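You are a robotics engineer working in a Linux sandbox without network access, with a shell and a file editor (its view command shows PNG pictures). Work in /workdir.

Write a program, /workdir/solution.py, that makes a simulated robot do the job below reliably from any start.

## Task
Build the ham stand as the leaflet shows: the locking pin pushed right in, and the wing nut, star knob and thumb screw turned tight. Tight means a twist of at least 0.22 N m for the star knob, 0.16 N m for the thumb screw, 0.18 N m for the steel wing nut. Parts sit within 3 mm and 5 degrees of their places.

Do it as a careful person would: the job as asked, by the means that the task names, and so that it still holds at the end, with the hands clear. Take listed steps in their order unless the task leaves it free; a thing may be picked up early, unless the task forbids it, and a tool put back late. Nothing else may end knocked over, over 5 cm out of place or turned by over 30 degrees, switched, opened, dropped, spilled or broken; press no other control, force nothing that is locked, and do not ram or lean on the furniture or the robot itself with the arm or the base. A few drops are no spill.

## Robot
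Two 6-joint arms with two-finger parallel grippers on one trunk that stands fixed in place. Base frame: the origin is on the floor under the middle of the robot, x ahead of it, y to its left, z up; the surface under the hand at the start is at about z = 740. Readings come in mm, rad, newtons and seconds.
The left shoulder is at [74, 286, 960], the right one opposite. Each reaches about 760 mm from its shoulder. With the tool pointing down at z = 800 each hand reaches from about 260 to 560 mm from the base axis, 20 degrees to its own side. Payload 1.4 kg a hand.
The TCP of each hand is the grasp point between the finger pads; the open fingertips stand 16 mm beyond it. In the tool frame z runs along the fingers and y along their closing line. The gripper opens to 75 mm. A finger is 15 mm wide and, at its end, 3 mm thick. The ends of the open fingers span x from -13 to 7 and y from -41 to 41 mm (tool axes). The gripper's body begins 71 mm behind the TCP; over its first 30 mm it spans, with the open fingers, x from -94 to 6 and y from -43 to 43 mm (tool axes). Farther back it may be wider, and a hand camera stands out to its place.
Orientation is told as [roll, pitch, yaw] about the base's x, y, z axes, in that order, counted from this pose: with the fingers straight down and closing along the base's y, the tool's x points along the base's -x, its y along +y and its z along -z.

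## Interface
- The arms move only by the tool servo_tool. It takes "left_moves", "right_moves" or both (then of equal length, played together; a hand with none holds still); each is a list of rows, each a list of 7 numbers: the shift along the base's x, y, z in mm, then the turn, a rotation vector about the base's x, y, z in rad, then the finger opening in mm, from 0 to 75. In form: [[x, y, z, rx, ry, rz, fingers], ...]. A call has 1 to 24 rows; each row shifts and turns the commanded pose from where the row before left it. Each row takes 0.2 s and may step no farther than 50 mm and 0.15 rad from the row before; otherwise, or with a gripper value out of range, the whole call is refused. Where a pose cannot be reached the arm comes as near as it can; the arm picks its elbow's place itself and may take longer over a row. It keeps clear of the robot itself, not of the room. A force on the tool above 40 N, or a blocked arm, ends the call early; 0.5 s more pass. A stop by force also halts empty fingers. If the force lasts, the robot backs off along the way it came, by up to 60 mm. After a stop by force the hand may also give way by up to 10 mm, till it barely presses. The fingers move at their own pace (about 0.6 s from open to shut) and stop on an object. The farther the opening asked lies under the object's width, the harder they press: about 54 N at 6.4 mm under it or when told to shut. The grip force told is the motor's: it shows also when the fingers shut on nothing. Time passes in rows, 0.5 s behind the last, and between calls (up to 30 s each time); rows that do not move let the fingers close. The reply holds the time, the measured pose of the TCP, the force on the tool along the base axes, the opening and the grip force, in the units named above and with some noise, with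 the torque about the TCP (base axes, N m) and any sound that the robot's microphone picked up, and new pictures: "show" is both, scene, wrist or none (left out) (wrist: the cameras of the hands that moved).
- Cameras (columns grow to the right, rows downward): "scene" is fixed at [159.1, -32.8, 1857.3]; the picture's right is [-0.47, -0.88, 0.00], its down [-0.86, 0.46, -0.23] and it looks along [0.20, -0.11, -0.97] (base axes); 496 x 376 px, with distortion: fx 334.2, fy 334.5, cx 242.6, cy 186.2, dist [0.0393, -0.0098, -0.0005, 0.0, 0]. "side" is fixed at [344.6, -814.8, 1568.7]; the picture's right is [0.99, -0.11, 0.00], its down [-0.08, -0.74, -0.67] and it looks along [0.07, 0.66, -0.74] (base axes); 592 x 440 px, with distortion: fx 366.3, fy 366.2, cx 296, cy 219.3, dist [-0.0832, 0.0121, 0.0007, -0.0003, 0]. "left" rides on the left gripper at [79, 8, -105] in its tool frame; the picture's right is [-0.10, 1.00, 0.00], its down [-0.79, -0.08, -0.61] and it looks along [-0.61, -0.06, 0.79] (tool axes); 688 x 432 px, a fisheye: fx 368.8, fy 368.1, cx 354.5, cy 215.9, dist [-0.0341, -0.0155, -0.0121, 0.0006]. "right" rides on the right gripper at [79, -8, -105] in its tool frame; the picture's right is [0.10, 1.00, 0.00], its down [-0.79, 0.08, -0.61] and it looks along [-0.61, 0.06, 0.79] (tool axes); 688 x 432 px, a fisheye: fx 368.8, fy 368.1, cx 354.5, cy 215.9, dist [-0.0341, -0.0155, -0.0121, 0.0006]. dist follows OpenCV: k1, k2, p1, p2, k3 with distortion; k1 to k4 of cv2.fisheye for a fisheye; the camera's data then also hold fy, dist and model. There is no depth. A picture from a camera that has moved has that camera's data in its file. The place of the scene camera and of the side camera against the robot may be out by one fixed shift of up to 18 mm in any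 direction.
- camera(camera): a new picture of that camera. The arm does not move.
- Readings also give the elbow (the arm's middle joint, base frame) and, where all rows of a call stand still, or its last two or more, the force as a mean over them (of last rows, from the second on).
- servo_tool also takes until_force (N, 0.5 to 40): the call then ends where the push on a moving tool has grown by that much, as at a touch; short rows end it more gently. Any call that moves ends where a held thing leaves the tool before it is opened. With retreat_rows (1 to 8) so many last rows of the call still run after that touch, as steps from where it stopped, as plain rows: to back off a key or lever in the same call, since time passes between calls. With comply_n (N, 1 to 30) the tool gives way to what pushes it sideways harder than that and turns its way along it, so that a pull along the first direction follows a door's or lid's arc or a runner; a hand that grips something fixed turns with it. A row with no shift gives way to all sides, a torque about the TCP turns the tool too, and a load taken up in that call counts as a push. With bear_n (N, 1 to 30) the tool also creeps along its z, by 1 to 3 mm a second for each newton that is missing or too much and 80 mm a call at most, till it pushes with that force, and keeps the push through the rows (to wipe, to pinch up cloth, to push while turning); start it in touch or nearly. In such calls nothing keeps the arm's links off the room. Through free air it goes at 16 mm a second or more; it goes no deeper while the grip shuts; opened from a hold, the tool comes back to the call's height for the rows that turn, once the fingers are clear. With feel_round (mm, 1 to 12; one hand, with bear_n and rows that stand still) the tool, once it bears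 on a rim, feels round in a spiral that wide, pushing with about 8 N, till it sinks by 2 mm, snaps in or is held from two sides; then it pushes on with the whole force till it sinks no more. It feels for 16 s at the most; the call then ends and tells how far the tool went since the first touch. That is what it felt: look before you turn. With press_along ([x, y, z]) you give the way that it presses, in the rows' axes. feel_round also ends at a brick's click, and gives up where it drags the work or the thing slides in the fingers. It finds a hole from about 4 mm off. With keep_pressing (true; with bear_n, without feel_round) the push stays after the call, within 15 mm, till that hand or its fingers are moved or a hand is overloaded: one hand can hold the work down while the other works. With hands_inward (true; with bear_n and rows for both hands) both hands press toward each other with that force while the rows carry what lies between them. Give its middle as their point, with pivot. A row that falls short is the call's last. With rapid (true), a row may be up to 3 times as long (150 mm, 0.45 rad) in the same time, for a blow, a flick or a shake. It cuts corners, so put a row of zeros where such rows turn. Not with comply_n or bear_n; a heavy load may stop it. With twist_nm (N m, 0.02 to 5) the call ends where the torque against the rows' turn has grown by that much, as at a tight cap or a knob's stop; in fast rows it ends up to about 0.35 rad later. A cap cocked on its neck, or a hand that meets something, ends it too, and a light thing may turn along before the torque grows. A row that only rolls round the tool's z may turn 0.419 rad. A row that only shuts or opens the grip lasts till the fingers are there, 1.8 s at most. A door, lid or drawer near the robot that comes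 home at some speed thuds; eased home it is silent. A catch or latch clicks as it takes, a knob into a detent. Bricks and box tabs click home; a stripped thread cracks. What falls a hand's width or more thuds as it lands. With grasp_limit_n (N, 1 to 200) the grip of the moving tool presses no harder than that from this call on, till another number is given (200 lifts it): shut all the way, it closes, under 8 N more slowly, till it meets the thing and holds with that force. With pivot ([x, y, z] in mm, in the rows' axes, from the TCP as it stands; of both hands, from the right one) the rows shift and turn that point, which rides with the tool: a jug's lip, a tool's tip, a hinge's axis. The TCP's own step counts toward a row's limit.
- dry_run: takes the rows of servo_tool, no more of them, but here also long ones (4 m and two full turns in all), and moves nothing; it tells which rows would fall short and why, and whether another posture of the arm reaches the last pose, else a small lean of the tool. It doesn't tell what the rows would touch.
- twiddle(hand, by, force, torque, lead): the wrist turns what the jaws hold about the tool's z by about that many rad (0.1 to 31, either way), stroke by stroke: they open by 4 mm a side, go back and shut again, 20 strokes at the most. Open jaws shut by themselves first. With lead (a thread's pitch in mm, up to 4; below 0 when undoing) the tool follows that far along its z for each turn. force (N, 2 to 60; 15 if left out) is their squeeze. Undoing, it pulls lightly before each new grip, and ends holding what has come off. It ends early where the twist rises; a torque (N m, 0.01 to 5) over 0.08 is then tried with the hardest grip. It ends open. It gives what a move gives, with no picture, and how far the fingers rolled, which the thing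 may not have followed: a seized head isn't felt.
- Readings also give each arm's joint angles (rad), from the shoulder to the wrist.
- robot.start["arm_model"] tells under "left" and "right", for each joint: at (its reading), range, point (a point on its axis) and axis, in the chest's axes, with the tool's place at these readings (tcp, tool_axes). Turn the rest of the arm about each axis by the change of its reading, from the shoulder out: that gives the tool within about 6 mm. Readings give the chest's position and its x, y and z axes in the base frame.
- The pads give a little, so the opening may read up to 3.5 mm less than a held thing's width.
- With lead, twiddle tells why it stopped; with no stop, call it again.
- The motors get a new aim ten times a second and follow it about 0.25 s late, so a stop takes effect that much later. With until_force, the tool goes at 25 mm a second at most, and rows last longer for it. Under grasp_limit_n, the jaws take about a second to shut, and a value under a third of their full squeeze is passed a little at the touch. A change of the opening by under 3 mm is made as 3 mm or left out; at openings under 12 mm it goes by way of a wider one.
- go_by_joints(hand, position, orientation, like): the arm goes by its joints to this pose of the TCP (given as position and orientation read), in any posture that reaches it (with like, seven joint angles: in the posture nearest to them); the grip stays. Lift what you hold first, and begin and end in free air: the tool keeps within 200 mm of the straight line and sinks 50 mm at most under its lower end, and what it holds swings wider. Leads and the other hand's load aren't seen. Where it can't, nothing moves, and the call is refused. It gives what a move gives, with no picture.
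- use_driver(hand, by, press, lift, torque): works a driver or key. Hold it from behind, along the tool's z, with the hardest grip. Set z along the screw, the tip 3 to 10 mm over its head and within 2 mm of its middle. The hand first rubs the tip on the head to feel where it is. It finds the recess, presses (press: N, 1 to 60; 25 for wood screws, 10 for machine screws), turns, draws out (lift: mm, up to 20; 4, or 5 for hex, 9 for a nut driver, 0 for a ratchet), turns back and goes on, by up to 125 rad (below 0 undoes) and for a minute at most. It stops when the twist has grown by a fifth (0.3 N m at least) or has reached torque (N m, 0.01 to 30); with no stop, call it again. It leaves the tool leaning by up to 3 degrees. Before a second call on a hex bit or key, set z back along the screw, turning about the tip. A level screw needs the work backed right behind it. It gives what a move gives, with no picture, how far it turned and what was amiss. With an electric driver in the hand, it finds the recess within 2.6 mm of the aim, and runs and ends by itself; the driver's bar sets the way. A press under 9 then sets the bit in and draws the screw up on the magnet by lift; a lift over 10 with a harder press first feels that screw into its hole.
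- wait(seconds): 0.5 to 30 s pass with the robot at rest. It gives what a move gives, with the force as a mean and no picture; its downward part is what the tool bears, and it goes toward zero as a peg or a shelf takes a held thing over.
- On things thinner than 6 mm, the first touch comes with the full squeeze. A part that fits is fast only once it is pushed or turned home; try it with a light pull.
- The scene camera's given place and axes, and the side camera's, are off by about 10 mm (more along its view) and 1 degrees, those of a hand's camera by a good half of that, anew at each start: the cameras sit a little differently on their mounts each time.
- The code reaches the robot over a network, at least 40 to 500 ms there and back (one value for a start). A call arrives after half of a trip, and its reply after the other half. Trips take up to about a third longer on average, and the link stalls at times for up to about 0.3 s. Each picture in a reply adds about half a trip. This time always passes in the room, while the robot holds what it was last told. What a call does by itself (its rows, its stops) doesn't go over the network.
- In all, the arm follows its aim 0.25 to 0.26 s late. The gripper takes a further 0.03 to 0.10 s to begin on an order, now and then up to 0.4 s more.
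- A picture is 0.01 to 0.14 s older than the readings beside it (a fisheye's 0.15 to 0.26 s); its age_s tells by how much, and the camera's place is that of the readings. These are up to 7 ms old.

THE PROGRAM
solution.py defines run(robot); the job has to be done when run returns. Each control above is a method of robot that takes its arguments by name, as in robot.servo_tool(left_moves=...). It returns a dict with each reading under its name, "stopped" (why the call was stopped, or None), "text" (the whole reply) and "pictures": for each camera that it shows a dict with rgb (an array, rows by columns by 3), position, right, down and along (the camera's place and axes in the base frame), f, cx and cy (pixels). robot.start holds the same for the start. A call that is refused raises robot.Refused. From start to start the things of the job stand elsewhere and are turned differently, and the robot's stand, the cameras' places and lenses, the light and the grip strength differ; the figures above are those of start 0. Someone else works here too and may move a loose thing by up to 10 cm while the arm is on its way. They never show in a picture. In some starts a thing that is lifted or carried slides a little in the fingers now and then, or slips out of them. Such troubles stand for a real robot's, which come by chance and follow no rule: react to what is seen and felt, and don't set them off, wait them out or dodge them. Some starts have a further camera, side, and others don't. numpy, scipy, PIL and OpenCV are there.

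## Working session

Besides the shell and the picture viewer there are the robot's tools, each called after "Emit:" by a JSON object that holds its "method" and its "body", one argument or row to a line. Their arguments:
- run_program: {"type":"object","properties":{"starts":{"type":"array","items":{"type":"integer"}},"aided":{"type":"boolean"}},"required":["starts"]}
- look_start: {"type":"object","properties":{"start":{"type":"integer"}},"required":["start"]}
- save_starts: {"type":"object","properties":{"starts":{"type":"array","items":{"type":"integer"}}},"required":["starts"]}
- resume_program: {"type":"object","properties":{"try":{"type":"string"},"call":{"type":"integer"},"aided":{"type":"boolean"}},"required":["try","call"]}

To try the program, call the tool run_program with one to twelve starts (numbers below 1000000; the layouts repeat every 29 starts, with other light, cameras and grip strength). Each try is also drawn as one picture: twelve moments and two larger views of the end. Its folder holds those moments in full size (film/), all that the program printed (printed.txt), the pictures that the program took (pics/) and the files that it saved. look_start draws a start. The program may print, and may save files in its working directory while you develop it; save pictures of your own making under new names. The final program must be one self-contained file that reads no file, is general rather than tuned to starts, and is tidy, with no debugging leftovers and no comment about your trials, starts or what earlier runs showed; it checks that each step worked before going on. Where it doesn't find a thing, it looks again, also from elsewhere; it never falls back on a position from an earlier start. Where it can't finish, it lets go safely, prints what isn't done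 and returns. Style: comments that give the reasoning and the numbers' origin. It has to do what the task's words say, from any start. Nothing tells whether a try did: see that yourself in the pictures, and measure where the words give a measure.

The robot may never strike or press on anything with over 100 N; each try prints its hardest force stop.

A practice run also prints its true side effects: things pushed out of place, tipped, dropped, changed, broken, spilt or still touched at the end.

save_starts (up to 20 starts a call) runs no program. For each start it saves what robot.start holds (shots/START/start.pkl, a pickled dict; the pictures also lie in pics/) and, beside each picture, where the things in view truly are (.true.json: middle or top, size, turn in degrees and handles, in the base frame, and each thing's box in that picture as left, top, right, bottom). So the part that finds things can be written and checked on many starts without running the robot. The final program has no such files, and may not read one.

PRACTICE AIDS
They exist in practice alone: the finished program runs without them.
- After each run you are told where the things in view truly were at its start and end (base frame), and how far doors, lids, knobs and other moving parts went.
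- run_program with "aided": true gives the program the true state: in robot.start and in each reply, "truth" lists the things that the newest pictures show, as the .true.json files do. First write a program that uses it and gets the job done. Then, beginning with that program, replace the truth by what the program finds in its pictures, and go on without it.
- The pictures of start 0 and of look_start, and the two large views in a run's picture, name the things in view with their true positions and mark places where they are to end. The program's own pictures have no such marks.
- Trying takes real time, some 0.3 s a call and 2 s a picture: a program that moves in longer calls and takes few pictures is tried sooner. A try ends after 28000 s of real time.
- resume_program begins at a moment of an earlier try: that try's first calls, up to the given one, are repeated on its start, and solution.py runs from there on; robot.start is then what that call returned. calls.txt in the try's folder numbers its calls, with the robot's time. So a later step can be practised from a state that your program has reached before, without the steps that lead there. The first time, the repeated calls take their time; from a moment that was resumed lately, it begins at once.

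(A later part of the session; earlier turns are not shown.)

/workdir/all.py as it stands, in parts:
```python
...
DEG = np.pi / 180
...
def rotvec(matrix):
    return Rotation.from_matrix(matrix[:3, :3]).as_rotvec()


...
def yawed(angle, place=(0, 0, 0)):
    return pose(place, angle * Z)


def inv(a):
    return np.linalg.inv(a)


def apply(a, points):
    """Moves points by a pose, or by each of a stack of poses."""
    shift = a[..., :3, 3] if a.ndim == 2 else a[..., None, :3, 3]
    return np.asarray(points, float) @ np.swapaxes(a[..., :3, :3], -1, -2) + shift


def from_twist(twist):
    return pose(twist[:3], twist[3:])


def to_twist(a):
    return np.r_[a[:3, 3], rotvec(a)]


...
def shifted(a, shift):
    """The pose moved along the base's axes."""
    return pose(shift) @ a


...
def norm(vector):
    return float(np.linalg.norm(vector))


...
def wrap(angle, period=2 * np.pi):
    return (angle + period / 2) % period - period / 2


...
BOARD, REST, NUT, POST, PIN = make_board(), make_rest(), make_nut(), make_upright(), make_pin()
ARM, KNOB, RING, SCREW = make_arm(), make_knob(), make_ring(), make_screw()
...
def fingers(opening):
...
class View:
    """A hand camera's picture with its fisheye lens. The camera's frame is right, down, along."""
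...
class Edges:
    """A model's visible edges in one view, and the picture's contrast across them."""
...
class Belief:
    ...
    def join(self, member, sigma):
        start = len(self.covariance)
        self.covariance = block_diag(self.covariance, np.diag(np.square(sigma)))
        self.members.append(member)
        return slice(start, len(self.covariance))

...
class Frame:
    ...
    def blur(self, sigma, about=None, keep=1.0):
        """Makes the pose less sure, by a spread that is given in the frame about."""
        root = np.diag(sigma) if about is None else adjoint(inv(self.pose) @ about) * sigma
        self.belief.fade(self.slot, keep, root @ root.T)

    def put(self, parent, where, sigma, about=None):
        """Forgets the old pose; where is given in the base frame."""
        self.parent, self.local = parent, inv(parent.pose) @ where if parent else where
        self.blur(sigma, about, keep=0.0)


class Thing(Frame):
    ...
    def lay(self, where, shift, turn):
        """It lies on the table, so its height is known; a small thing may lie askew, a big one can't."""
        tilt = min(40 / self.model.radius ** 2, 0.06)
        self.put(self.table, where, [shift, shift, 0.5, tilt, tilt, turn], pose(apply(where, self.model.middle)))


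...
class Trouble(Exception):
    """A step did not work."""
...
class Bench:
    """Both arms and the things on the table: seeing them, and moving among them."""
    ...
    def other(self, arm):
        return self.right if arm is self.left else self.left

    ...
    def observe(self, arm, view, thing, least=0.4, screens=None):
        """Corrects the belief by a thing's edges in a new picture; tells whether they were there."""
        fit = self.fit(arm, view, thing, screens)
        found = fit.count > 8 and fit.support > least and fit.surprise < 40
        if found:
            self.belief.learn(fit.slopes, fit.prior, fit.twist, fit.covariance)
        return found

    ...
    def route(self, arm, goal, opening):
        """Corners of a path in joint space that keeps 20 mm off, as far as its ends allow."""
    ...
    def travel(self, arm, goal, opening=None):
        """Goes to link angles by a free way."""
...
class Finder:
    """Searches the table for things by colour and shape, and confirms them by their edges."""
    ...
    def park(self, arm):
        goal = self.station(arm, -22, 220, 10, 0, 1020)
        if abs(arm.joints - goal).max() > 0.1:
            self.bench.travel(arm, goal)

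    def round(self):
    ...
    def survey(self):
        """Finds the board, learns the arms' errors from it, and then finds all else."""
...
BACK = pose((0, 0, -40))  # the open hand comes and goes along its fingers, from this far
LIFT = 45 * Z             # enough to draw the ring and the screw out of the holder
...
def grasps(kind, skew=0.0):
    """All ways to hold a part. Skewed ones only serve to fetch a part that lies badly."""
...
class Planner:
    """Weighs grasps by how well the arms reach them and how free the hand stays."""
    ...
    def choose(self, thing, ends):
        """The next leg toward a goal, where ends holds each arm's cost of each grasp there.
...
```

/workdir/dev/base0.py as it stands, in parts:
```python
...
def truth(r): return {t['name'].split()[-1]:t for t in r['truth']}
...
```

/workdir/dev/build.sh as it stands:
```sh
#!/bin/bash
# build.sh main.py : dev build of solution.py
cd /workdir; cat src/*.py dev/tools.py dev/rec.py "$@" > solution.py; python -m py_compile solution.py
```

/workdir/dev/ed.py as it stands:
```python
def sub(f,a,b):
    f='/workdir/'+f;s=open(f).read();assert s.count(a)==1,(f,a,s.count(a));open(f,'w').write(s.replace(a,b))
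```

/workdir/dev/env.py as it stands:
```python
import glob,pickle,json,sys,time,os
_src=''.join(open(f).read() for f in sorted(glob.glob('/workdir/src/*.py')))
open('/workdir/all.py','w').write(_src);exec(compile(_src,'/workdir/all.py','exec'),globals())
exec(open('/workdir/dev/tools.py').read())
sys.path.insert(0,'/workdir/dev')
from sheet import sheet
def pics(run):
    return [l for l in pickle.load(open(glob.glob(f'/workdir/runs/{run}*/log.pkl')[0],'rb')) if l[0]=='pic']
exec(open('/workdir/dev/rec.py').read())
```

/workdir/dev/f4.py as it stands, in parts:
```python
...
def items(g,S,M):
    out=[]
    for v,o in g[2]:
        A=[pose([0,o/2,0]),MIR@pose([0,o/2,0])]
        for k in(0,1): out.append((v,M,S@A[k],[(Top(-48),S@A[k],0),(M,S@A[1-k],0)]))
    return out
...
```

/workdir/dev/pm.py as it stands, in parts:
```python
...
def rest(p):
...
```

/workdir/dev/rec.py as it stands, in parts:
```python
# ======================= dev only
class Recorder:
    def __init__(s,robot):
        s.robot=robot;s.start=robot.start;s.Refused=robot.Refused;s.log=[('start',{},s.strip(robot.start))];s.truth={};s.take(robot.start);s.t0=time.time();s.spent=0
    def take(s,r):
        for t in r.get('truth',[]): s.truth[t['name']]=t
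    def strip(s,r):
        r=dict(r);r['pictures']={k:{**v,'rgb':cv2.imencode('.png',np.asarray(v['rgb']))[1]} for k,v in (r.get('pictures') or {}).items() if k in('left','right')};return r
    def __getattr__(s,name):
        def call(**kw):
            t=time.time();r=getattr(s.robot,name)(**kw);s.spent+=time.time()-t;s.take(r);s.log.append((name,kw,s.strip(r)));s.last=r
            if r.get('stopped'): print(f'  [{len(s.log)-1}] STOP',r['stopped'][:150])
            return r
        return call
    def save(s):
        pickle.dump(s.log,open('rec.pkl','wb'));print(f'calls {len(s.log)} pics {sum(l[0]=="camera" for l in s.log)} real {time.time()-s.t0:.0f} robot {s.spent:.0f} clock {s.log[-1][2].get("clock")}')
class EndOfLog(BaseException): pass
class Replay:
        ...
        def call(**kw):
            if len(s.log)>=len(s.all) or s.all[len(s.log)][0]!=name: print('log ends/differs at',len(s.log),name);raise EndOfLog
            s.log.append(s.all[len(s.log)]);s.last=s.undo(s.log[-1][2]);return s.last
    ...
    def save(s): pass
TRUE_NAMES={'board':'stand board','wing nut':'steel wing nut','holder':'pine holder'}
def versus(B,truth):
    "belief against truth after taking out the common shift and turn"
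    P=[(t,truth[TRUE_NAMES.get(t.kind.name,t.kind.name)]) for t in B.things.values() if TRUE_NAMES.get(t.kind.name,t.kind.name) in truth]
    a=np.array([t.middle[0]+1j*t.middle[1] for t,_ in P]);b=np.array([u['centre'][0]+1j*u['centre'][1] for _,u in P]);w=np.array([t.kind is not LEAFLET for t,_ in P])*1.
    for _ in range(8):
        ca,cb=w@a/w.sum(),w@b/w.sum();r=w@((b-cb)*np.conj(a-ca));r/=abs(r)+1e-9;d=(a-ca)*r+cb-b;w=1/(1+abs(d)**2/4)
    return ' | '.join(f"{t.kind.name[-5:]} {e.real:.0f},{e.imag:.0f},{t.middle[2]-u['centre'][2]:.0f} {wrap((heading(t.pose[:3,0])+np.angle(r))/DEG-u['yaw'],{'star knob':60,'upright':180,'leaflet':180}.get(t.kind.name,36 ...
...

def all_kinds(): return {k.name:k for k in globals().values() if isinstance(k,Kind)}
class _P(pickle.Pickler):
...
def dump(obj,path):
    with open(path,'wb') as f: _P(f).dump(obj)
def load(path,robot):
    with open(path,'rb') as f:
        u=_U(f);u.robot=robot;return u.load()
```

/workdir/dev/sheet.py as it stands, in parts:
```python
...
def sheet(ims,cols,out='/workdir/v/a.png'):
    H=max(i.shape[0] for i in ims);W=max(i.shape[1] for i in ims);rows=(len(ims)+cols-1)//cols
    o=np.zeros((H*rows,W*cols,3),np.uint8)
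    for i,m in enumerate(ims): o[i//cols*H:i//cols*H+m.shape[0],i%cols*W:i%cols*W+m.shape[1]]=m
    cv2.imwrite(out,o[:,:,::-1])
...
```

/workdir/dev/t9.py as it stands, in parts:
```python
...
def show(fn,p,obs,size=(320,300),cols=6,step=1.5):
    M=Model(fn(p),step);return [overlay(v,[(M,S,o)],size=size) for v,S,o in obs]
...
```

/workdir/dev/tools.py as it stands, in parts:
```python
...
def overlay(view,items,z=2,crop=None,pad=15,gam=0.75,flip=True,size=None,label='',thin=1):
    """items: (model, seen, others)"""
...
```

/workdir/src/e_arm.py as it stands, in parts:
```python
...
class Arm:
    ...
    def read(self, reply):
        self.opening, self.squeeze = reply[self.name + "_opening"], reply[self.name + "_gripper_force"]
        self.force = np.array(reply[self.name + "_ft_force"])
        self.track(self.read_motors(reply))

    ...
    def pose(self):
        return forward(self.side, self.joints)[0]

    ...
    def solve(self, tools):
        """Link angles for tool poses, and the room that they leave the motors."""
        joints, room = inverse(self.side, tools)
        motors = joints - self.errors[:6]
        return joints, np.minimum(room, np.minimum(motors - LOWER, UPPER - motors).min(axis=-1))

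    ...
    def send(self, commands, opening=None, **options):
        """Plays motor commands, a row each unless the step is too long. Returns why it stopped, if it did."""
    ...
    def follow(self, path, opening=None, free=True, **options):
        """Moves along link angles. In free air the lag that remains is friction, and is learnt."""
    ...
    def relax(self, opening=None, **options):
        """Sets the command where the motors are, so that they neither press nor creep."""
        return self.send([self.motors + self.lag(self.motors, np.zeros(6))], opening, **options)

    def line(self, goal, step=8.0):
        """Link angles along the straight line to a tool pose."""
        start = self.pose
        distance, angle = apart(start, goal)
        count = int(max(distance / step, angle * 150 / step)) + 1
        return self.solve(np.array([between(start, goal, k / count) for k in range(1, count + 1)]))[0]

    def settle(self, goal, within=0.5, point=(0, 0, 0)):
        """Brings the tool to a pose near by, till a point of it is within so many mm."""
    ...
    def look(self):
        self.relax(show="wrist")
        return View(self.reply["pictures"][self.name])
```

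```bash
cd /workdir && cat > src/i_hands.py <<'EOF'


# ------------------------------------------------------------------ taking and putting

class Hands:
    """Takes, carries and sets down parts, looking before each step."""

    def __init__(self, finder):
        self.finder, self.bench = finder, finder.bench
        self.planner = Planner(self.bench)

    def go(self, arm, tool, opening=None):
        joints, room = arm.solve(tool)
        if room < 0.01:
            raise Trouble(f"the {arm.name} arm does not reach")
        self.bench.travel(arm, joints, opening)

    def watch(self, arm, *things):
        """Looks at what the hand holds and at some more things; tells whether the first of these was in its place."""
        view = arm.look()
        if arm.held:
            self.check_grip(arm, view)
        return [self.bench.observe(arm, view, thing) for thing in things][:1] != [False]

    def check_grip(self, arm, view):
        """A held part may have slid or swung between the pads, or be gone."""
        thing, pads = arm.held, arm.pose @ pose(8 * Z)
        if arm.opening < arm.grip.width - 4 or arm.opening < 0.3:
            arm.held = None
            thing.put(self.bench.table, thing.pose, np.full(6, 1.0))
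            raise Trouble(f"the {thing.kind.name} has left the hand")
        for spread in (1, 5):
            thing.blur(spread * np.array([0.8, 0.03, 0.8, 0.004, 0.04, 0.004]), pads)
            if self.bench.observe(arm, view, thing, 0.5):
                return

    def take(self, arm, thing, grasp):
        bench = self.bench
        self.go(arm, thing.pose @ grasp.tool @ BACK, grasp.opening)
        for back, within in ((16, 1.5), (0, 0.7)):
            if not self.watch(arm, thing):
                raise Trouble(f"the {thing.kind.name} is not where it was")
            arm.settle(thing.pose @ grasp.tool @ pose(-back * Z), within)
        arm.clasp(0)
        if not -4 < arm.opening - grasp.width < 2.5 + 30 * grasp.skew:
            raise Trouble(f"the grip on the {thing.kind.name} is {arm.opening} mm wide")
        # The pads centre the part and square it to themselves.
        sigma = np.array([1, 0.3, 1, 0.02, 0.04, 0.02]) + grasp.skew * np.array([3, 3, 3, 0.5, 0.5, 0.5])
        thing.put(arm, arm.pose @ inv(grasp.tool), sigma, arm.pose @ pose(grasp.depth * Z))
        arm.held, arm.grip = thing, grasp
        giver = bench.other(arm)
        if giver.held is thing:
            self.let_go(giver)
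            self.finder.park(giver)
        else:
            arm.follow(arm.line(shifted(arm.pose, LIFT), 6), free=False)
        self.watch(arm)

    def let_go(self, arm):
        """Opens the hand at ease and draws it back along its fingers."""
        arm.relax()
        arm.clasp(arm.grip.opening)
        arm.held = None
        arm.follow(arm.line(arm.pose @ BACK, 5), free=False)

    def set_down(self, arm, spot):
        thing, table = arm.held, self.bench.table
        local = inv(table.pose) @ spot

        def tool(height):
            return shifted(table.pose @ local, height * Z) @ inv(thing.local)
        self.go(arm, tool(LIFT[2]))
        self.watch(arm, *self.landmarks(arm))
        arm.settle(tool(8), 1.5)
        arm.follow(arm.line(tool(-3), 2), free=False)
        thing.lay(table.pose @ local, 3, 4 / thing.model.radius)
        self.let_go(arm)
        self.watch(arm, thing)

    def landmarks(self, arm):
        return [self.bench.things[BOARD]]

    def fetch(self, thing, ends):
        """Gets a thing into a hand with a grasp that does for its goal; gives that hand."""
        for _ in range(4):
            arm, grasp, where, taken = self.planner.choose(thing, ends)
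            self.finder.park(self.bench.other(arm))
            self.take(arm, thing, grasp)
            if where is None:
                return arm
            if taken:
                self.go(arm, where @ inv(thing.local))
                self.watch(arm)
                self.take(self.bench.other(arm), thing, taken)
                return self.bench.other(arm)
            self.set_down(arm, where)
        raise Trouble(f"the {thing.kind.name} does not get into a good grip")


# ------------------------------------------------------------------ fitting

class Joint:
    """Where a part belongs on its host: its seat, the way out, and how far out it first touches."""

    def __init__(self, kind, host, seat, out, stroke):
        self.kind, self.host, self.seat, self.out, self.stroke = kind, host, seat, out, stroke

    def at(self, host, height, turn=np.eye(4)):
        return host.pose @ shifted(self.seat, height * self.out) @ turn


JOINTS = [Joint(REST, BOARD, pose((-150, 0, 24)), Z, 18), Joint(NUT, BOARD, pose((-68, 0, 27)), Z, 15),
          Joint(POST, BOARD, pose((150, 0, 29)), Z, 35), Joint(PIN, BOARD, pose((150, -34.8, 46)), -Y, 62.5),
          Joint(ARM, POST, pose((0, 0, 150)), Z, 19.5), Joint(KNOB, POST, pose((0, 0, 170)), Z, 15),
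          Joint(RING, ARM, pose((-80, 0, 20)), Z, 19), Joint(SCREW, RING, pose((0, 0, 48)), Z, 38)]
EOF
python - <<'EOF'
import sys;sys.path.insert(0,'/workdir/dev')
from ed import sub
sub('src/e_arm.py','''    def line(self''','''    def clasp(self, opening, **options):
        """Works the fingers with the arm at rest."""
        self.send([self.command] * 2, opening, **options)

    def line(self''')
s=open('dev/rec.py').read()
i=s.index('def spy');j=s.index('def all_kinds')
s=s[:i]+'''NOTES=[]
def spy(B,verbose=True):
    o=Bench.fit;robot=B.left.robot
    def fit(arm,view,thing,screens=None,turn=np.eye(4)):
        f=o(B,arm,view,thing,screens,turn);m=thing.model.middle;d=norm(apply(from_twist(f.twist),m)-m)
        txt=f'{arm.name[0]}{len(robot.log)-1}:{thing.kind.name[-4:]} {f.support:.2f}/{f.count:.0f}/{f.surprise:.0f} d{d:.1f}/{norm(f.twist[3:])/DEG:.1f}'
        NOTES.append((len(robot.log)-1,arm.name,thing.kind.name,f.seen,txt,inv(arm.camera.local),arm.opening))
        if verbose: print('   ',txt)
        return f
    B.fit=fit
def check(obj,tag):
    robot=obj.bench.left.robot;dump(obj,f'ck_{tag}.pkl');print('== ck',tag,'call',len(robot.log)-1+getattr(robot,'base',0))
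def tr(robot,kind):
    t=robot.truth.get(TRUE_NAMES.get(kind.name,kind.name));b=robot.truth['stand board']
    return t and f"{kind.name} in board {apply(inv(yawed(b['yaw']*DEG,(*b['centre'][:2],740))),t['centre']).round(1)} yaw {wrap(t['yaw']-b['yaw'],360):.0f} tilt {t['tilt']} foot {t['foot_top_z']}"
'''+s[j:]
s=s.replace("pickle.dump(s.log,open('rec.pkl','wb'));","pickle.dump(s.log,open('rec.pkl','wb'));pickle.dump(NOTES,open('notes.pkl','wb'));")
open('dev/rec.py','w').write(s)
EOF
cat > dev/show.py <<'EOF'
# show.py RUN [kind] call... : overlays of the fits at these calls
from env import *
run=glob.glob(f'/workdir/runs/{sys.argv[1]}*')[0];log=pickle.load(open(run+'/rec.pkl','rb'));N=pickle.load(open(run+'/notes.pkl','rb'));K=all_kinds();out=[]
args=sys.argv[2:];focus=None;cols=3;size=(480,400);pad=25;thin=1
while args and not args[0].isdigit():
    a=args.pop(0)
    if a=='big': cols=2;size=(720,560)
    elif a=='full': focus='full';cols=2;size=(688,432)
    elif a.startswith('pad'): pad=int(a[3:])
    elif a=='raw': thin=10**6
    else: focus=a
for c in map(int,args):
    notes={n[2]:n for n in N if n[0]==c}
    for name,p in log[c][2]['pictures'].items():
        v=View({**p,'rgb':cv2.imdecode(p['rgb'],-1)});items=[]
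        for n in notes.values():
            items.append((K[n[2]].model,n[3],[(fingers(round(n[6]*2)/2),n[5],.5)]+[(K[o[2]].model,o[3],-.3) for o in notes.values() if o is not n]))
        crop=(0,0,688,432) if focus=='full' or not items else None
        for n,it in zip(notes.values(),items):
            if focus and focus in n[2]:
                A=Edges(v,*it,2).pixels
                if len(A): crop=(*np.maximum(A.min(0)-pad,0).astype(int),*np.minimum(A.max(0)+pad,v.size).astype(int))
        out.append(overlay(v,items,crop=crop,size=size,thin=thin,label=f'{c} '+' '.join(n[4].split(':')[1].split(' d')[0] for n in notes.values())))
sheet(out,min(cols,len(out)))
EOF
cat > dev/m3.py <<'EOF'
def tilt_err(a,b): return np.round(np.r_[(a[:3,3]-b[:3,3]),rotvec(a[:3,:3]@b[:3,:3].T)/DEG],1)
def fit_part(H,J,robot):
    B=H.bench;thing=B.things[J.kind];host=B.things[J.host];turns=J.kind.same
    out=host.pose[:3,:3]@J.out;holds=grasps(J.kind)
    tables={arm:H.planner.table(arm,thing,holds,[J.at(host,0,t) for t in turns],out*(J.stroke+20)) for arm in B.arms}
    arm=H.fetch(thing,{a:t.min(0) for a,t in tables.items()})
    turn=turns[tables[arm][:,holds.index(arm.grip)].argmin()]
    tool=lambda h:J.at(host,h,turn)@inv(thing.local)
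    H.go(arm,tool(J.stroke+20));check(H,J.kind.name[-4:]+'hover')
    for h in (10,4,2):
        H.watch(arm,host);print('err',tilt_err(thing.pose,J.at(host,h+J.stroke,turn)))
        arm.settle(tool(J.stroke+h),0.5);print('settled',tilt_err(thing.pose,J.at(host,h+J.stroke,turn)))
    H.watch(arm,host);print('err',tilt_err(thing.pose,J.at(host,2+J.stroke,turn)))
    for h in (J.stroke-6,J.stroke-13,-3):
        arm.follow(arm.line(tool(h),2),free=False);print('in',h,tilt_err(thing.pose,J.at(host,0,turn)),arm.force)
    H.watch(arm,host);print('end',tilt_err(thing.pose,J.at(host,0,turn)),tr(robot,J.kind))
    thing.put(host,J.at(host,0),[.3,.3,.3,.005,.005,.005]);H.let_go(arm);H.watch(arm,host,thing);print('free',tilt_err(thing.pose,J.at(host,0)),tr(robot,J.kind))
def run(robot):
    robot=Recorder(robot);robot.base=57;F=load('/workdir/runs/013_start2/ck.pkl',robot);B=F.bench;H=Hands(F);spy(B)
    try:
        fit_part(H,JOINTS[0],robot);check(H,'rest')
    finally: robot.save()
EOF
dev/build.sh dev/m3.py
```

```text
(no output)
```

Emit:
{"method": "resume_program", "body": {
  "try": "013_start2",
  "call": 57,
  "aided": true
}}

```text
start 2: the program crashed; ended at 226 s after 20 calls; force stops 0; side effects: none; picture: runs/016_start2/film.png
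truly, at the start (base frame, mm): stand board middle [384.0, -56.0, 772.0], turned -94.0 degrees; spiked rest middle [311.0, 329.0, 765.0], turned 131.0 degrees; upright middle [549.0, 389.0, 832.0], turned 27.0 degrees; locking pin middle [302.0, -347.0, 751.0], turned -161.0 degrees; wooden arm middle [442.0, -303.0, 750.0], turned 1.0 degrees; hoof ring middle [456.0, 262.0, 818.0], turned -91.0 degrees; steel wing nut middle [238.0, -30.0, 747.0], turned -108.0 degrees; star knob middle [498.0, -411.0, 751.0], turned 135.0 degrees; thumb screw middle [552.0, 264.0, 748.0], turned -160.0 degrees; pine holder middle [456.0, 267.0, 762.0], turned -91.0 degrees; leaflet middle [727.0, -21.0, 873.0], turned -104.0 degrees
truly, at the end (base frame, mm): stand board middle [384.0, -56.0, 772.0], turned -94.0 degrees; spiked rest middle [382.0, 107.0, 797.0], turned -88.0 degrees; upright middle [549.0, 389.0, 832.0], turned 27.0 degrees; locking pin middle [302.0, -347.0, 751.0], turned -161.0 degrees; wooden arm middle [442.0, -303.0, 750.0], turned 1.0 degrees; hoof ring middle [456.0, 262.0, 818.0], turned -91.0 degrees; steel wing nut middle [238.0, -30.0, 747.0], turned -108.0 degrees; star knob middle [498.0, -411.0, 751.0], turned 135.0 degrees; thumb screw middle [552.0, 264.0, 748.0], turned -160.0 degrees; pine holder middle [456.0, 267.0, 762.0], turned -91.0 degrees; leaflet middle [727.0, -21.0, 873.0], turned -104.0 degrees
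    l5:rest 0.58/388/8 d4.0/0.7
    l8:rest 0.53/448/4 d0.9/0.2
    l15:rest 0.49/452/1 d1.6/0.5
    l15:rest 0.49/452/0 d1.6/0.5
  [17] STOP stopped in row 24 (left hand): the held thing left the tool; the commanded pose is now the measured one
== ck resthover call 76
calls 21 pics 0 real 27 robot 23 clock 225.3
Traceback (most recent call last):
  File "solution.py", line 1732, in run
    fit_part(H,JOINTS[0],robot);check(H,'rest')
    ~~~~~~~~^^^^^^^^^^^^^^^^^^^
  File "solution.py", line 1722, in fit_part
    H.watch(arm,host);print('err',tilt_err(thing.pose,J.at(host,h+J.stroke,turn)))
    ~~~~~~~^^^^^^^^^^
  File "solution.py", line 1513, in watch
    self.check_grip(arm, view)
    ~~~~~~~~~~~~~~~^^^^^^^^^^^
  File "solution.py", line 1522, in check_grip
    raise Trouble(f"the {thing.kind.name} has left the hand")
<run_path>.Trouble: the spiked rest has left the hand
```

```bash
cd /workdir/dev && python - <<'EOF'
import pickle
l=pickle.load(open('/workdir/runs/016_start2/rec.pkl','rb'))
for i,(n,kw,r) in enumerate(l[1:],1):
    a='left' if 'left_moves' in kw else 'right'
    print(i,r['clock'],a[0],len(kw[a+'_moves']),r[a+'_position'],r[a+'_orientation'],r[a+'_opening'],r[a+'_gripper_force'],r[a+'_ft_force'],r.get('sound'))
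print(l[17][2]['text'][:300])
EOF
python show.py 016 full 5 8 15 20
```

```text
1 176.5 r 7 [250.7, -377.6, 1015.7] [-0.012, -0.124, -0.421] 0.0 43.7 [-2.0, 1.2, -1.8] None
2 182.3 l 24 [360.7, 252.5, 978.4] [-0.059, -0.524, -0.031] 55.6 0.2 [0.2, -0.3, 1.2] None
3 187.9 l 24 [363.9, 372.3, 933.2] [-0.402, -0.132, 1.836] 55.6 0.0 [0.7, 0.6, 0.7] None
4 192.1 l 16 [296.8, 333.7, 799.0] [0.039, 0.139, 2.281] 55.6 0.0 [-0.1, 0.2, 0.3] None
5 193.1 l 1 [296.0, 333.9, 798.5] [0.042, 0.138, 2.28] 55.6 0.0 [-0.2, -0.8, 0.7] None
6 195.4 l 6 [304.3, 334.2, 772.7] [0.037, 0.119, 2.29] 55.6 0.0 [-1.6, 0.4, 1.4] None
7 196.4 l 1 [304.9, 334.4, 772.7] [0.035, 0.119, 2.292] 55.6 0.0 [-0.3, -0.1, 0.7] None
8 197.4 l 1 [304.9, 334.4, 772.7] [0.035, 0.119, 2.292] 55.6 0.0 [0.5, 0.4, -0.5] None
9 199.4 l 5 [303.6, 332.0, 755.3] [0.04, 0.126, 2.274] 55.6 0.2 [0.6, 0.4, 1.5] None
10 200.8 l 3 [303.9, 332.8, 756.7] [0.044, 0.121, 2.283] 55.6 0.1 [-0.4, 0.4, -0.1] None
11 202.2 l 3 [305.3, 333.3, 757.4] [0.031, 0.126, 2.285] 55.6 0.1 [1.1, 0.8, -1.4] None
12 203.2 l 1 [305.5, 334.2, 757.7] [0.03, 0.125, 2.288] 55.6 0.0 [0.3, 0.2, -0.1] None
13 204.6 l 2 [305.3, 334.4, 757.8] [0.032, 0.126, 2.29] 39.5 57.3 [0.8, -0.1, 0.3] None
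14 207.4 l 10 [300.0, 332.5, 800.6] [0.045, 0.119, 2.292] 39.5 56.6 [0.2, -0.6, -3.8] None
15 208.4 l 1 [299.2, 332.2, 800.0] [0.047, 0.112, 2.288] 39.5 58.0 [0.5, 0.3, -2.1] None
16 215.0 l 24 [343.6, 218.4, 872.2] [-0.047, 0.118, 0.468] 39.5 57.4 [-3.4, 0.3, -1.7] None
17 221.1 l 24 [388.8, 85.1, 831.7] [-0.019, 0.131, -1.353] 0.0 44.0 [-0.4, 1.3, 0.0] None
18 222.1 l 1 [388.6, 84.7, 831.8] [-0.017, 0.131, -1.351] 0.0 43.4 [0.1, -0.3, -0.8] None
19 224.3 l 7 [389.8, 53.1, 820.1] [-0.035, 0.145, -1.641] 0.0 43.3 [-2.7, 2.9, 0.4] None
20 225.3 l 1 [390.1, 52.9, 820.6] [-0.033, 0.143, -1.64] 0.0 44.0 [-0.3, 0.1, -0.5] None
clock: 221.1
left_position: [388.8, 85.1, 831.7]
left_orientation: [-0.019, 0.131, -1.353]
left_ft_force: [-0.4, 1.3, 0.0]
left_torque: [0.03, -0.01, -0.02]
left_opening: 0.0
left_gripper_force: 44.0
left_joint angles: [0.677, 0.815, 0.0, 1.306, 1.134, 1.639, -0.67]
left_elbow: [224.9, 167.0, 1141.0
```

View /workdir/v/a.png

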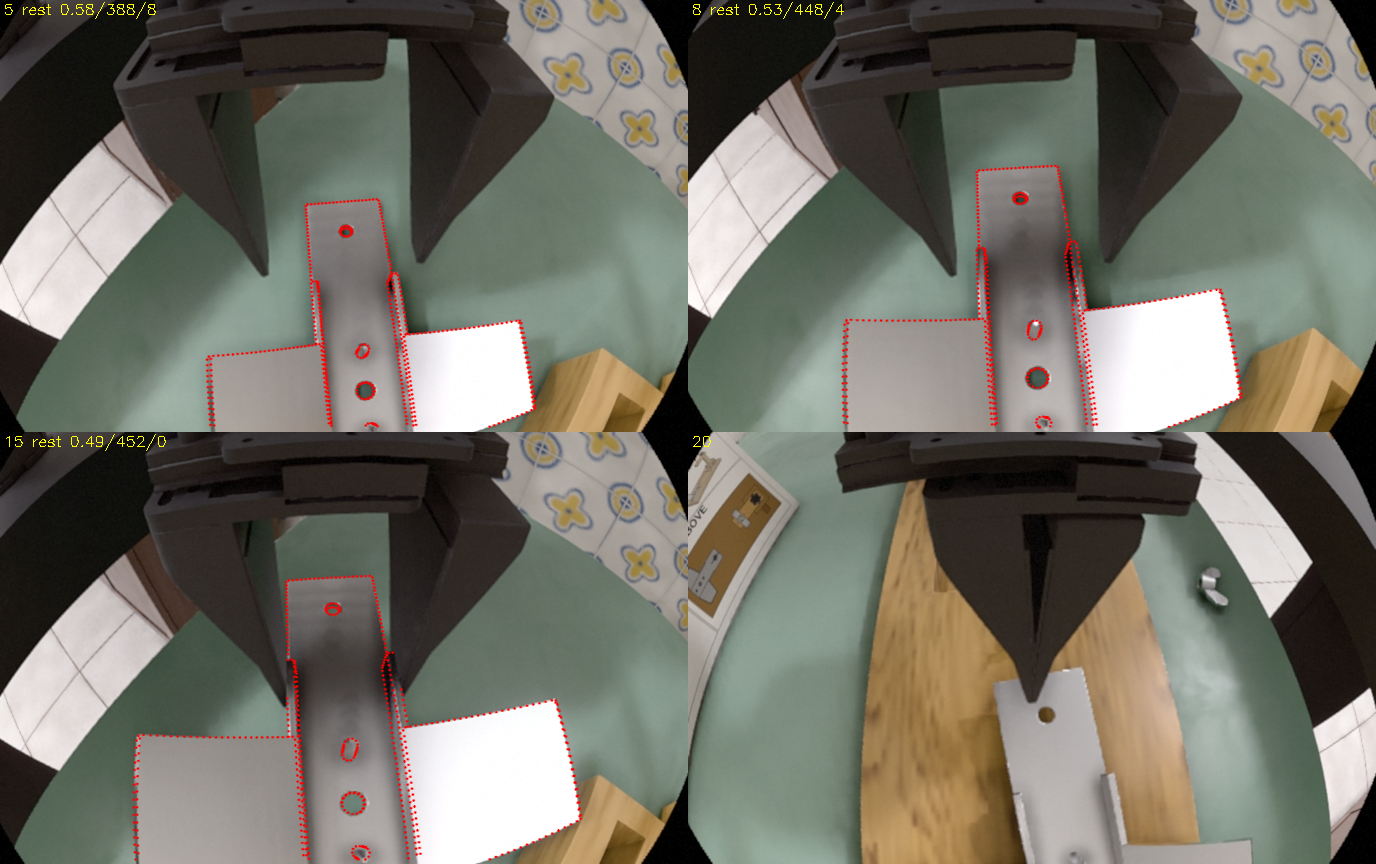

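```bash
cd /workdir && python - <<'EOF'
import sys;sys.path.insert(0,'/workdir/dev')
from ed import sub
sub('dev/m3.py',"    H.go(arm,tool(J.stroke+20));","""    for k in range(3):
        robot.wait(seconds=5);H.watch(arm);print('local',to_twist(arm.grip.tool@thing.local))
    path=B.route(arm,arm.solve(tool(J.stroke+20))[0],40);print(len(path))
    for a,b in zip(path,path[1:]):
        for s in(.33,.66,1): B.travel(arm,a+s*(b-a));H.watch(arm);print('local',to_twist(arm.grip.tool@thing.local))
    H.go(arm,tool(J.stroke+20));""")
sub('src/i_hands.py',"thing, 0.5):","thing):")
EOF
dev/build.sh dev/m3.py
```

```text
(no output)
```

Emit:
{"method": "resume_program", "body": {
  "try": "013_start2",
  "call": 57,
  "aided": true
}}

```text
start 2: the program crashed; ended at 240 s after 28 calls; force stops 0; side effects: none; picture: runs/017_start2/film.png
truly, at the start (base frame, mm): stand board middle [384.0, -56.0, 772.0], turned -94.0 degrees; spiked rest middle [311.0, 329.0, 765.0], turned 131.0 degrees; upright middle [549.0, 389.0, 832.0], turned 27.0 degrees; locking pin middle [302.0, -347.0, 751.0], turned -161.0 degrees; wooden arm middle [442.0, -303.0, 750.0], turned 1.0 degrees; hoof ring middle [456.0, 262.0, 818.0], turned -91.0 degrees; steel wing nut middle [238.0, -30.0, 747.0], turned -108.0 degrees; star knob middle [498.0, -411.0, 751.0], turned 135.0 degrees; thumb screw middle [552.0, 264.0, 748.0], turned -160.0 degrees; pine holder middle [456.0, 267.0, 762.0], turned -91.0 degrees; leaflet middle [727.0, -21.0, 873.0], turned -104.0 degrees
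truly, at the end (base frame, mm): stand board middle [384.0, -56.0, 772.0], turned -94.0 degrees; spiked rest middle [306.0, 335.0, 765.0], turned 119.0 degrees; upright middle [549.0, 389.0, 832.0], turned 27.0 degrees; locking pin middle [302.0, -347.0, 751.0], turned -161.0 degrees; wooden arm middle [442.0, -303.0, 750.0], turned 1.0 degrees; hoof ring middle [456.0, 262.0, 818.0], turned -91.0 degrees; steel wing nut middle [238.0, -30.0, 747.0], turned -108.0 degrees; star knob middle [498.0, -411.0, 751.0], turned 135.0 degrees; thumb screw middle [552.0, 264.0, 748.0], turned -160.0 degrees; pine holder middle [456.0, 267.0, 762.0], turned -91.0 degrees
    l5:rest 0.58/389/9 d4.0/0.8
    l10:rest 0.52/449/5 d1.0/0.3
    l18:rest 0.48/452/1 d1.1/0.8
    l20:rest 0.48/452/0 d0.0/0.0
local [ 0.36  -0.281 -1.027  0.008 -0.003  0.009]
    l22:rest 0.48/452/0 d0.0/0.0
local [ 0.374 -0.278 -1.044  0.008 -0.003  0.009]
    l24:rest 0.48/452/0 d0.0/0.0
local [ 0.385 -0.275 -1.058  0.008 -0.003  0.009]
3
  [25] STOP stopped in row 7 (left hand): the held thing left the tool; the commanded pose is now the measured one
calls 29 pics 0 real 34 robot 30 clock 240.0
Traceback (most recent call last):
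  File "solution.py", line 1737, in run
    fit_part(H,JOINTS[0],robot);check(H,'rest')
    ~~~~~~~~^^^^^^^^^^^^^^^^^^^
  File "solution.py", line 1724, in fit_part
    for s in(.33,.66,1): B.travel(arm,a+s*(b-a));H.watch(arm);print('local',to_twist(arm.grip.tool@thing.local))
                                                 ~~~~~~~^^^^^
  File "solution.py", line 1513, in watch
    self.check_grip(arm, view)
    ~~~~~~~~~~~~~~~^^^^^^^^^^^
  File "solution.py", line 1522, in check_grip
    raise Trouble(f"the {thing.kind.name} has left the hand")
<run_path>.Trouble: the spiked rest has left the hand
```

```bash
cd /workdir && python - <<'EOF'
import sys,re;sys.path.insert(0,'/workdir/dev')
s=open('dev/m3.py').read()
i=s.index("    for k in range(3):\n        robot.wait");j=s.index("    H.go(arm,tool(J.stroke+20))")
s=s[:i]+s[j:]
s=s[:s.index('def run')]+'''def run(robot):
    robot=Recorder(robot);B=Bench(robot);F=Finder(B);H=Hands(F)
    try:
        F.survey();print(versus(B,robot.truth));check(H,'survey');spy(B,False)
        for k in (0,2,4,6):
            fit_part(H,JOINTS[k],robot);check(H,str(k))
    finally: robot.save()
'''
s=s.replace("        arm.settle(tool(J.stroke+h),0.5);print('settled',tilt_err(thing.pose,J.at(host,h+J.stroke,turn)))","        arm.settle(tool(J.stroke+h),0.5)").replace("H.watch(arm,host);print('err',tilt_err(thing.pose,J.at(host,h+J.stroke,turn)))","H.watch(arm,host)")
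s=s.replace("print('in',h,tilt_err(thing.pose,J.at(host,0,turn)),arm.force)","print('in',h,tilt_err(thing.pose,J.at(host,0,turn))[:3],arm.force,end=' ')")
open('dev/m3.py','w').write(s)
EOF
dev/build.sh dev/m3.py
```

```text
(no output)
```

Emit:
{"method": "run_program", "body": {
  "starts": [5,13,6,20],
  "aided": true
}}

```text
start 5: the program crashed; ended at 174 s after 56 calls; force stops 0; side effects: none; picture: runs/018_start5/film.png
truly, at the start (base frame, mm): stand board middle [485.0, -23.0, 772.0], turned -89.0 degrees; spiked rest middle [386.0, 291.0, 765.0], turned -92.0 degrees; upright middle [320.0, 187.0, 832.0], turned 106.0 degrees; locking pin middle [363.0, -138.0, 751.0], turned 174.0 degrees; wooden arm middle [510.0, -329.0, 750.0], turned 177.0 degrees; hoof ring middle [533.0, 356.0, 818.0], turned -85.0 degrees; steel wing nut middle [334.0, -4.0, 747.0], turned -168.0 degrees; star knob middle [385.0, -298.0, 751.0], turned 74.0 degrees; thumb screw middle [629.0, 115.0, 748.0], turned 134.0 degrees; pine holder middle [532.0, 361.0, 762.0], turned -85.0 degrees
truly, at the end (base frame, mm): stand board middle [485.0, -23.0, 772.0], turned -89.0 degrees; spiked rest middle [386.0, 291.0, 765.0], turned -92.0 degrees; upright middle [320.0, 187.0, 832.0], turned 106.0 degrees; locking pin middle [363.0, -138.0, 751.0], turned 174.0 degrees; wooden arm middle [510.0, -329.0, 750.0], turned 177.0 degrees; hoof ring middle [533.0, 356.0, 818.0], turned -85.0 degrees; steel wing nut middle [334.0, -4.0, 747.0], turned -168.0 degrees; star knob middle [385.0, -298.0, 751.0], turned 74.0 degrees; thumb screw middle [629.0, 115.0, 748.0], turned 134.0 degrees; pine holder middle [532.0, 361.0, 762.0], turned -85.0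 degrees; leaflet middle [792.0, -22.0, 873.0], turned -90.0 degrees
board 0,-0,3 -0 | aflet 4,-8,-0 1 | older -2,-0,0 -0 | n arm -1,1,0 0 | right 1,1,0 1 | g pin 1,-0,-0 -0 |  ring -2,-1,0 -0 |  rest -0,1,0 -0 |  knob -1,-0,0 29 | screw 5,-1,0 1 | g nut 3,0,-0 0 n=11
calls 57 pics 0 real 142 robot 71 clock 173.8
Traceback (most recent call last):
  File "solution.py", line 1732, in run
    F.survey();print(versus(B,robot.truth));check(H,'survey');spy(B,False)
                                            ~~~~~^^^^^^^^^^^^
  File "solution.py", line 1686, in check
    robot=obj.bench.left.robot;dump(obj,f'ck_{tag}.pkl');print('== ck',tag,'call',len(robot.log)-1+getattr(robot,'base',0))
                                                                                  ~~~~~~~~~~~~~~~~^~~~~~~~~~~~~~~~~~~~~~~~
TypeError: unsupported operand type(s) for +: 'int' and 'function'

start 13: the program crashed; ended at 143 s after 52 calls; force stops 0; side effects: none; picture: runs/018_start13/film.png
truly, at the start (base frame, mm): stand board middle [483.0, -39.0, 772.0], turned -101.0 degrees; spiked rest middle [366.0, 333.0, 765.0], turned 14.0 degrees; upright middle [740.0, 240.0, 832.0], turned -100.0 degrees; locking pin middle [304.0, -95.0, 751.0], turned 5.0 degrees; wooden arm middle [466.0, -438.0, 750.0], turned -175.0 degrees; hoof ring middle [541.0, 321.0, 818.0], turned -93.0 degrees; steel wing nut middle [312.0, -11.0, 747.0], turned -110.0 degrees; star knob middle [422.0, -320.0, 751.0], turned -101.0 degrees; thumb screw middle [532.0, 200.0, 748.0], turned 82.0 degrees; pine holder middle [541.0, 326.0, 762.0], turned -93.0 degrees
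truly, at the end (base frame, mm): stand board middle [483.0, -39.0, 772.0], turned -101.0 degrees; spiked rest middle [366.0, 333.0, 765.0], turned 14.0 degrees; upright middle [740.0, 240.0, 832.0], turned -100.0 degrees; locking pin middle [304.0, -95.0, 751.0], turned 5.0 degrees; wooden arm middle [466.0, -438.0, 750.0], turned -175.0 degrees; hoof ring middle [541.0, 321.0, 818.0], turned -93.0 degrees; steel wing nut middle [312.0, -11.0, 747.0], turned -110.0 degrees; star knob middle [422.0, -320.0, 751.0], turned -101.0 degrees; thumb screw middle [532.0, 200.0, 748.0], turned 82.0 degrees; pine holder middle [541.0, 326.0, 762.0], turned -93.0 degrees; leaflet middle [737.0, -73.0, 873.0], turned -91.0 degrees
board 1,-0,3 0 | older -1,0,0 0 | n arm -0,-1,0 -0 | right 2,1,0 1 | g pin 0,1,-0 -0 |  ring -1,-1,0 1 |  rest -0,-0,0 -0 |  knob -0,-1,0 -28 | screw 9,-0,0 1 | g nut 0,1,-0 1 n=10
calls 53 pics 0 real 129 robot 60 clock 142.8
Traceback (most recent call last):
  File "solution.py", line 1732, in run
    F.survey();print(versus(B,robot.truth));check(H,'survey');spy(B,False)
                                            ~~~~~^^^^^^^^^^^^
  File "solution.py", line 1686, in check
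    robot=obj.bench.left.robot;dump(obj,f'ck_{tag}.pkl');print('== ck',tag,'call',len(robot.log)-1+getattr(robot,'base',0))
                                                                                  ~~~~~~~~~~~~~~~~^~~~~~~~~~~~~~~~~~~~~~~~
TypeError: unsupported operand type(s) for +: 'int' and 'function'

start 6: the program crashed; ended at 174 s after 57 calls; force stops 0; side effects: none; picture: runs/018_start6/film.png
truly, at the start (base frame, mm): stand board middle [410.0, 30.0, 772.0], turned -90.0 degrees; spiked rest middle [314.0, 441.0, 765.0], turned 81.0 degrees; upright middle [621.0, 469.0, 832.0], turned 17.0 degrees; locking pin middle [261.0, -294.0, 751.0], turned -97.0 degrees; wooden arm middle [461.0, -279.0, 750.0], turned 116.0 degrees; hoof ring middle [512.0, 350.0, 818.0], turned -101.0 degrees; steel wing nut middle [282.0, 225.0, 747.0], turned -131.0 degrees; star knob middle [375.0, -304.0, 751.0], turned -77.0 degrees; thumb screw middle [380.0, 298.0, 748.0], turned 157.0 degrees; pine holder middle [513.0, 355.0, 762.0], turned -101.0 degrees
truly, at the end (base frame, mm): stand board middle [410.0, 30.0, 772.0], turned -90.0 degrees; spiked rest middle [314.0, 441.0, 765.0], turned 81.0 degrees; upright middle [621.0, 469.0, 832.0], turned 17.0 degrees; locking pin middle [261.0, -294.0, 751.0], turned -97.0 degrees; wooden arm middle [461.0, -279.0, 750.0], turned 116.0 degrees; hoof ring middle [512.0, 350.0, 818.0], turned -101.0 degrees; steel wing nut middle [282.0, 225.0, 747.0], turned -131.0 degrees; star knob middle [375.0, -304.0, 751.0], turned -77.0 degrees; thumb screw middle [380.0, 298.0, 748.0], turned 157.0 degrees; leaflet middle [712.0, -42.0, 873.0], turned -94.0 degrees; pine holder middle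 [513.0, 355.0, 762.0], turned -101.0 degrees
board -1,-0,3 0 | aflet 13,3,-0 1 | older -0,1,0 0 | n arm -0,-2,0 -0 | right 1,2,0 1 | g pin 1,-2,-0 1 |  ring -1,0,0 0 |  rest 0,0,0 -0 |  knob -1,-1,0 27 | screw 0,1,0 2 | g nut -0,0,-0 2 n=11
calls 58 pics 0 real 138 robot 68 clock 173.4
Traceback (most recent call last):
  File "solution.py", line 1732, in run
    F.survey();print(versus(B,robot.truth));check(H,'survey');spy(B,False)
                                            ~~~~~^^^^^^^^^^^^
  File "solution.py", line 1686, in check
    robot=obj.bench.left.robot;dump(obj,f'ck_{tag}.pkl');print('== ck',tag,'call',len(robot.log)-1+getattr(robot,'base',0))
                                                                                  ~~~~~~~~~~~~~~~~^~~~~~~~~~~~~~~~~~~~~~~~
TypeError: unsupported operand type(s) for +: 'int' and 'function'

start 20: the program crashed; ended at 181 s after 56 calls; force stops 0; side effects: none; picture: runs/018_start20/film.png
truly, at the start (base frame, mm): stand board middle [474.0, -22.0, 772.0], turned -99.0 degrees; spiked rest middle [353.0, 296.0, 765.0], turned 143.0 degrees; upright middle [622.0, 102.0, 832.0], turned -94.0 degrees; locking pin middle [304.0, -347.0, 751.0], turned 87.0 degrees; wooden arm middle [463.0, -449.0, 750.0], turned 123.0 degrees; hoof ring middle [510.0, 363.0, 818.0], turned -100.0 degrees; steel wing nut middle [291.0, 99.0, 747.0], turned -57.0 degrees; star knob middle [370.0, -406.0, 751.0], turned -103.0 degrees; thumb screw middle [628.0, 201.0, 748.0], turned 12.0 degrees; pine holder middle [510.0, 368.0, 762.0], turned -100.0 degrees
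truly, at the end (base frame, mm): stand board middle [474.0, -22.0, 772.0], turned -99.0 degrees; spiked rest middle [353.0, 296.0, 765.0], turned 143.0 degrees; upright middle [622.0, 102.0, 832.0], turned -94.0 degrees; locking pin middle [304.0, -347.0, 751.0], turned 87.0 degrees; wooden arm middle [463.0, -449.0, 750.0], turned 123.0 degrees; hoof ring middle [510.0, 363.0, 818.0], turned -100.0 degrees; steel wing nut middle [291.0, 99.0, 747.0], turned -57.0 degrees; star knob middle [370.0, -406.0, 751.0], turned -103.0 degrees; thumb screw middle [628.0, 201.0, 748.0], turned 12.0 degrees; pine holder middle [510.0, 368.0, 762.0], turned -100.0 degrees; leaflet middle [791.0, -39.0, 873.0], turned -94.0 degrees
board -0,-0,3 -0 | older 2,2,0 -0 | n arm -0,-2,0 0 | right 0,1,0 -0 | g pin -2,-1,-0 1 |  ring 0,2,0 -0 |  rest -2,-0,0 -0 |  knob -0,-2,0 29 | screw 2,2,0 0 | g nut 1,-0,-0 -7 n=10
calls 57 pics 0 real 139 robot 70 clock 180.7
Traceback (most recent call last):
  File "solution.py", line 1732, in run
    F.survey();print(versus(B,robot.truth));check(H,'survey');spy(B,False)
                                            ~~~~~^^^^^^^^^^^^
  File "solution.py", line 1686, in check
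    robot=obj.bench.left.robot;dump(obj,f'ck_{tag}.pkl');print('== ck',tag,'call',len(robot.log)-1+getattr(robot,'base',0))
                                                                                  ~~~~~~~~~~~~~~~~^~~~~~~~~~~~~~~~~~~~~~~~
TypeError: unsupported operand type(s) for +: 'int' and 'function'
```

```bash
cd /workdir && python - <<'EOF'
import sys,re;sys.path.insert(0,'/workdir/dev')
from ed import sub
sub('dev/rec.py',"class Recorder:\n","class Recorder:\n    base=0\n")
s=open('dev/rec.py').read()
s+='''
import builtins,traceback
_lines=[]
def print(*a,end='\\n',**k):
    if 'solution' in globals().get('__file__','') : open('log.txt','a').write(' '.join(map(str,a))+end)
    else: builtins.print(*a,end=end,**k)
def resume(robot,run,tag):
    F=load(f'/workdir/runs/{run}/ck_{tag}.pkl',robot);robot.base=F.__dict__.get('ckcall',0);return F
def guarded(f):
    def run(robot):
        robot=Recorder(robot)
        try: f(robot)
        except Exception: print(traceback.format_exc()[-700:]);builtins.print('EXC',traceback.format_exc().splitlines()[-1][:100])
        finally: robot.save()
    return run
'''
s=s.replace("dump(obj,f'ck_{tag}.pkl');print('== ck',tag,'call',len(robot.log)-1+getattr(robot,'base',0))","obj.ckcall=len(robot.log)-1+robot.base;dump(obj,f'ck_{tag}.pkl');print('== ck',tag,'call',obj.ckcall)")
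open('dev/rec.py','w').write(s)
s=open('dev/m3.py').read()
s=s[:s.index('def run')]+'''@guarded
def run(robot):
    B=Bench(robot);F=Finder(B);H=Hands(F)
    F.survey();print(versus(B,robot.truth));check(H,'survey');spy(B,False)
    for k in (0,2,4,6):
        fit_part(H,JOINTS[k],robot);check(H,str(k))
'''
open('dev/m3.py','w').write(s)
EOF
dev/build.sh dev/m3.py
```

```text
(no output)
```

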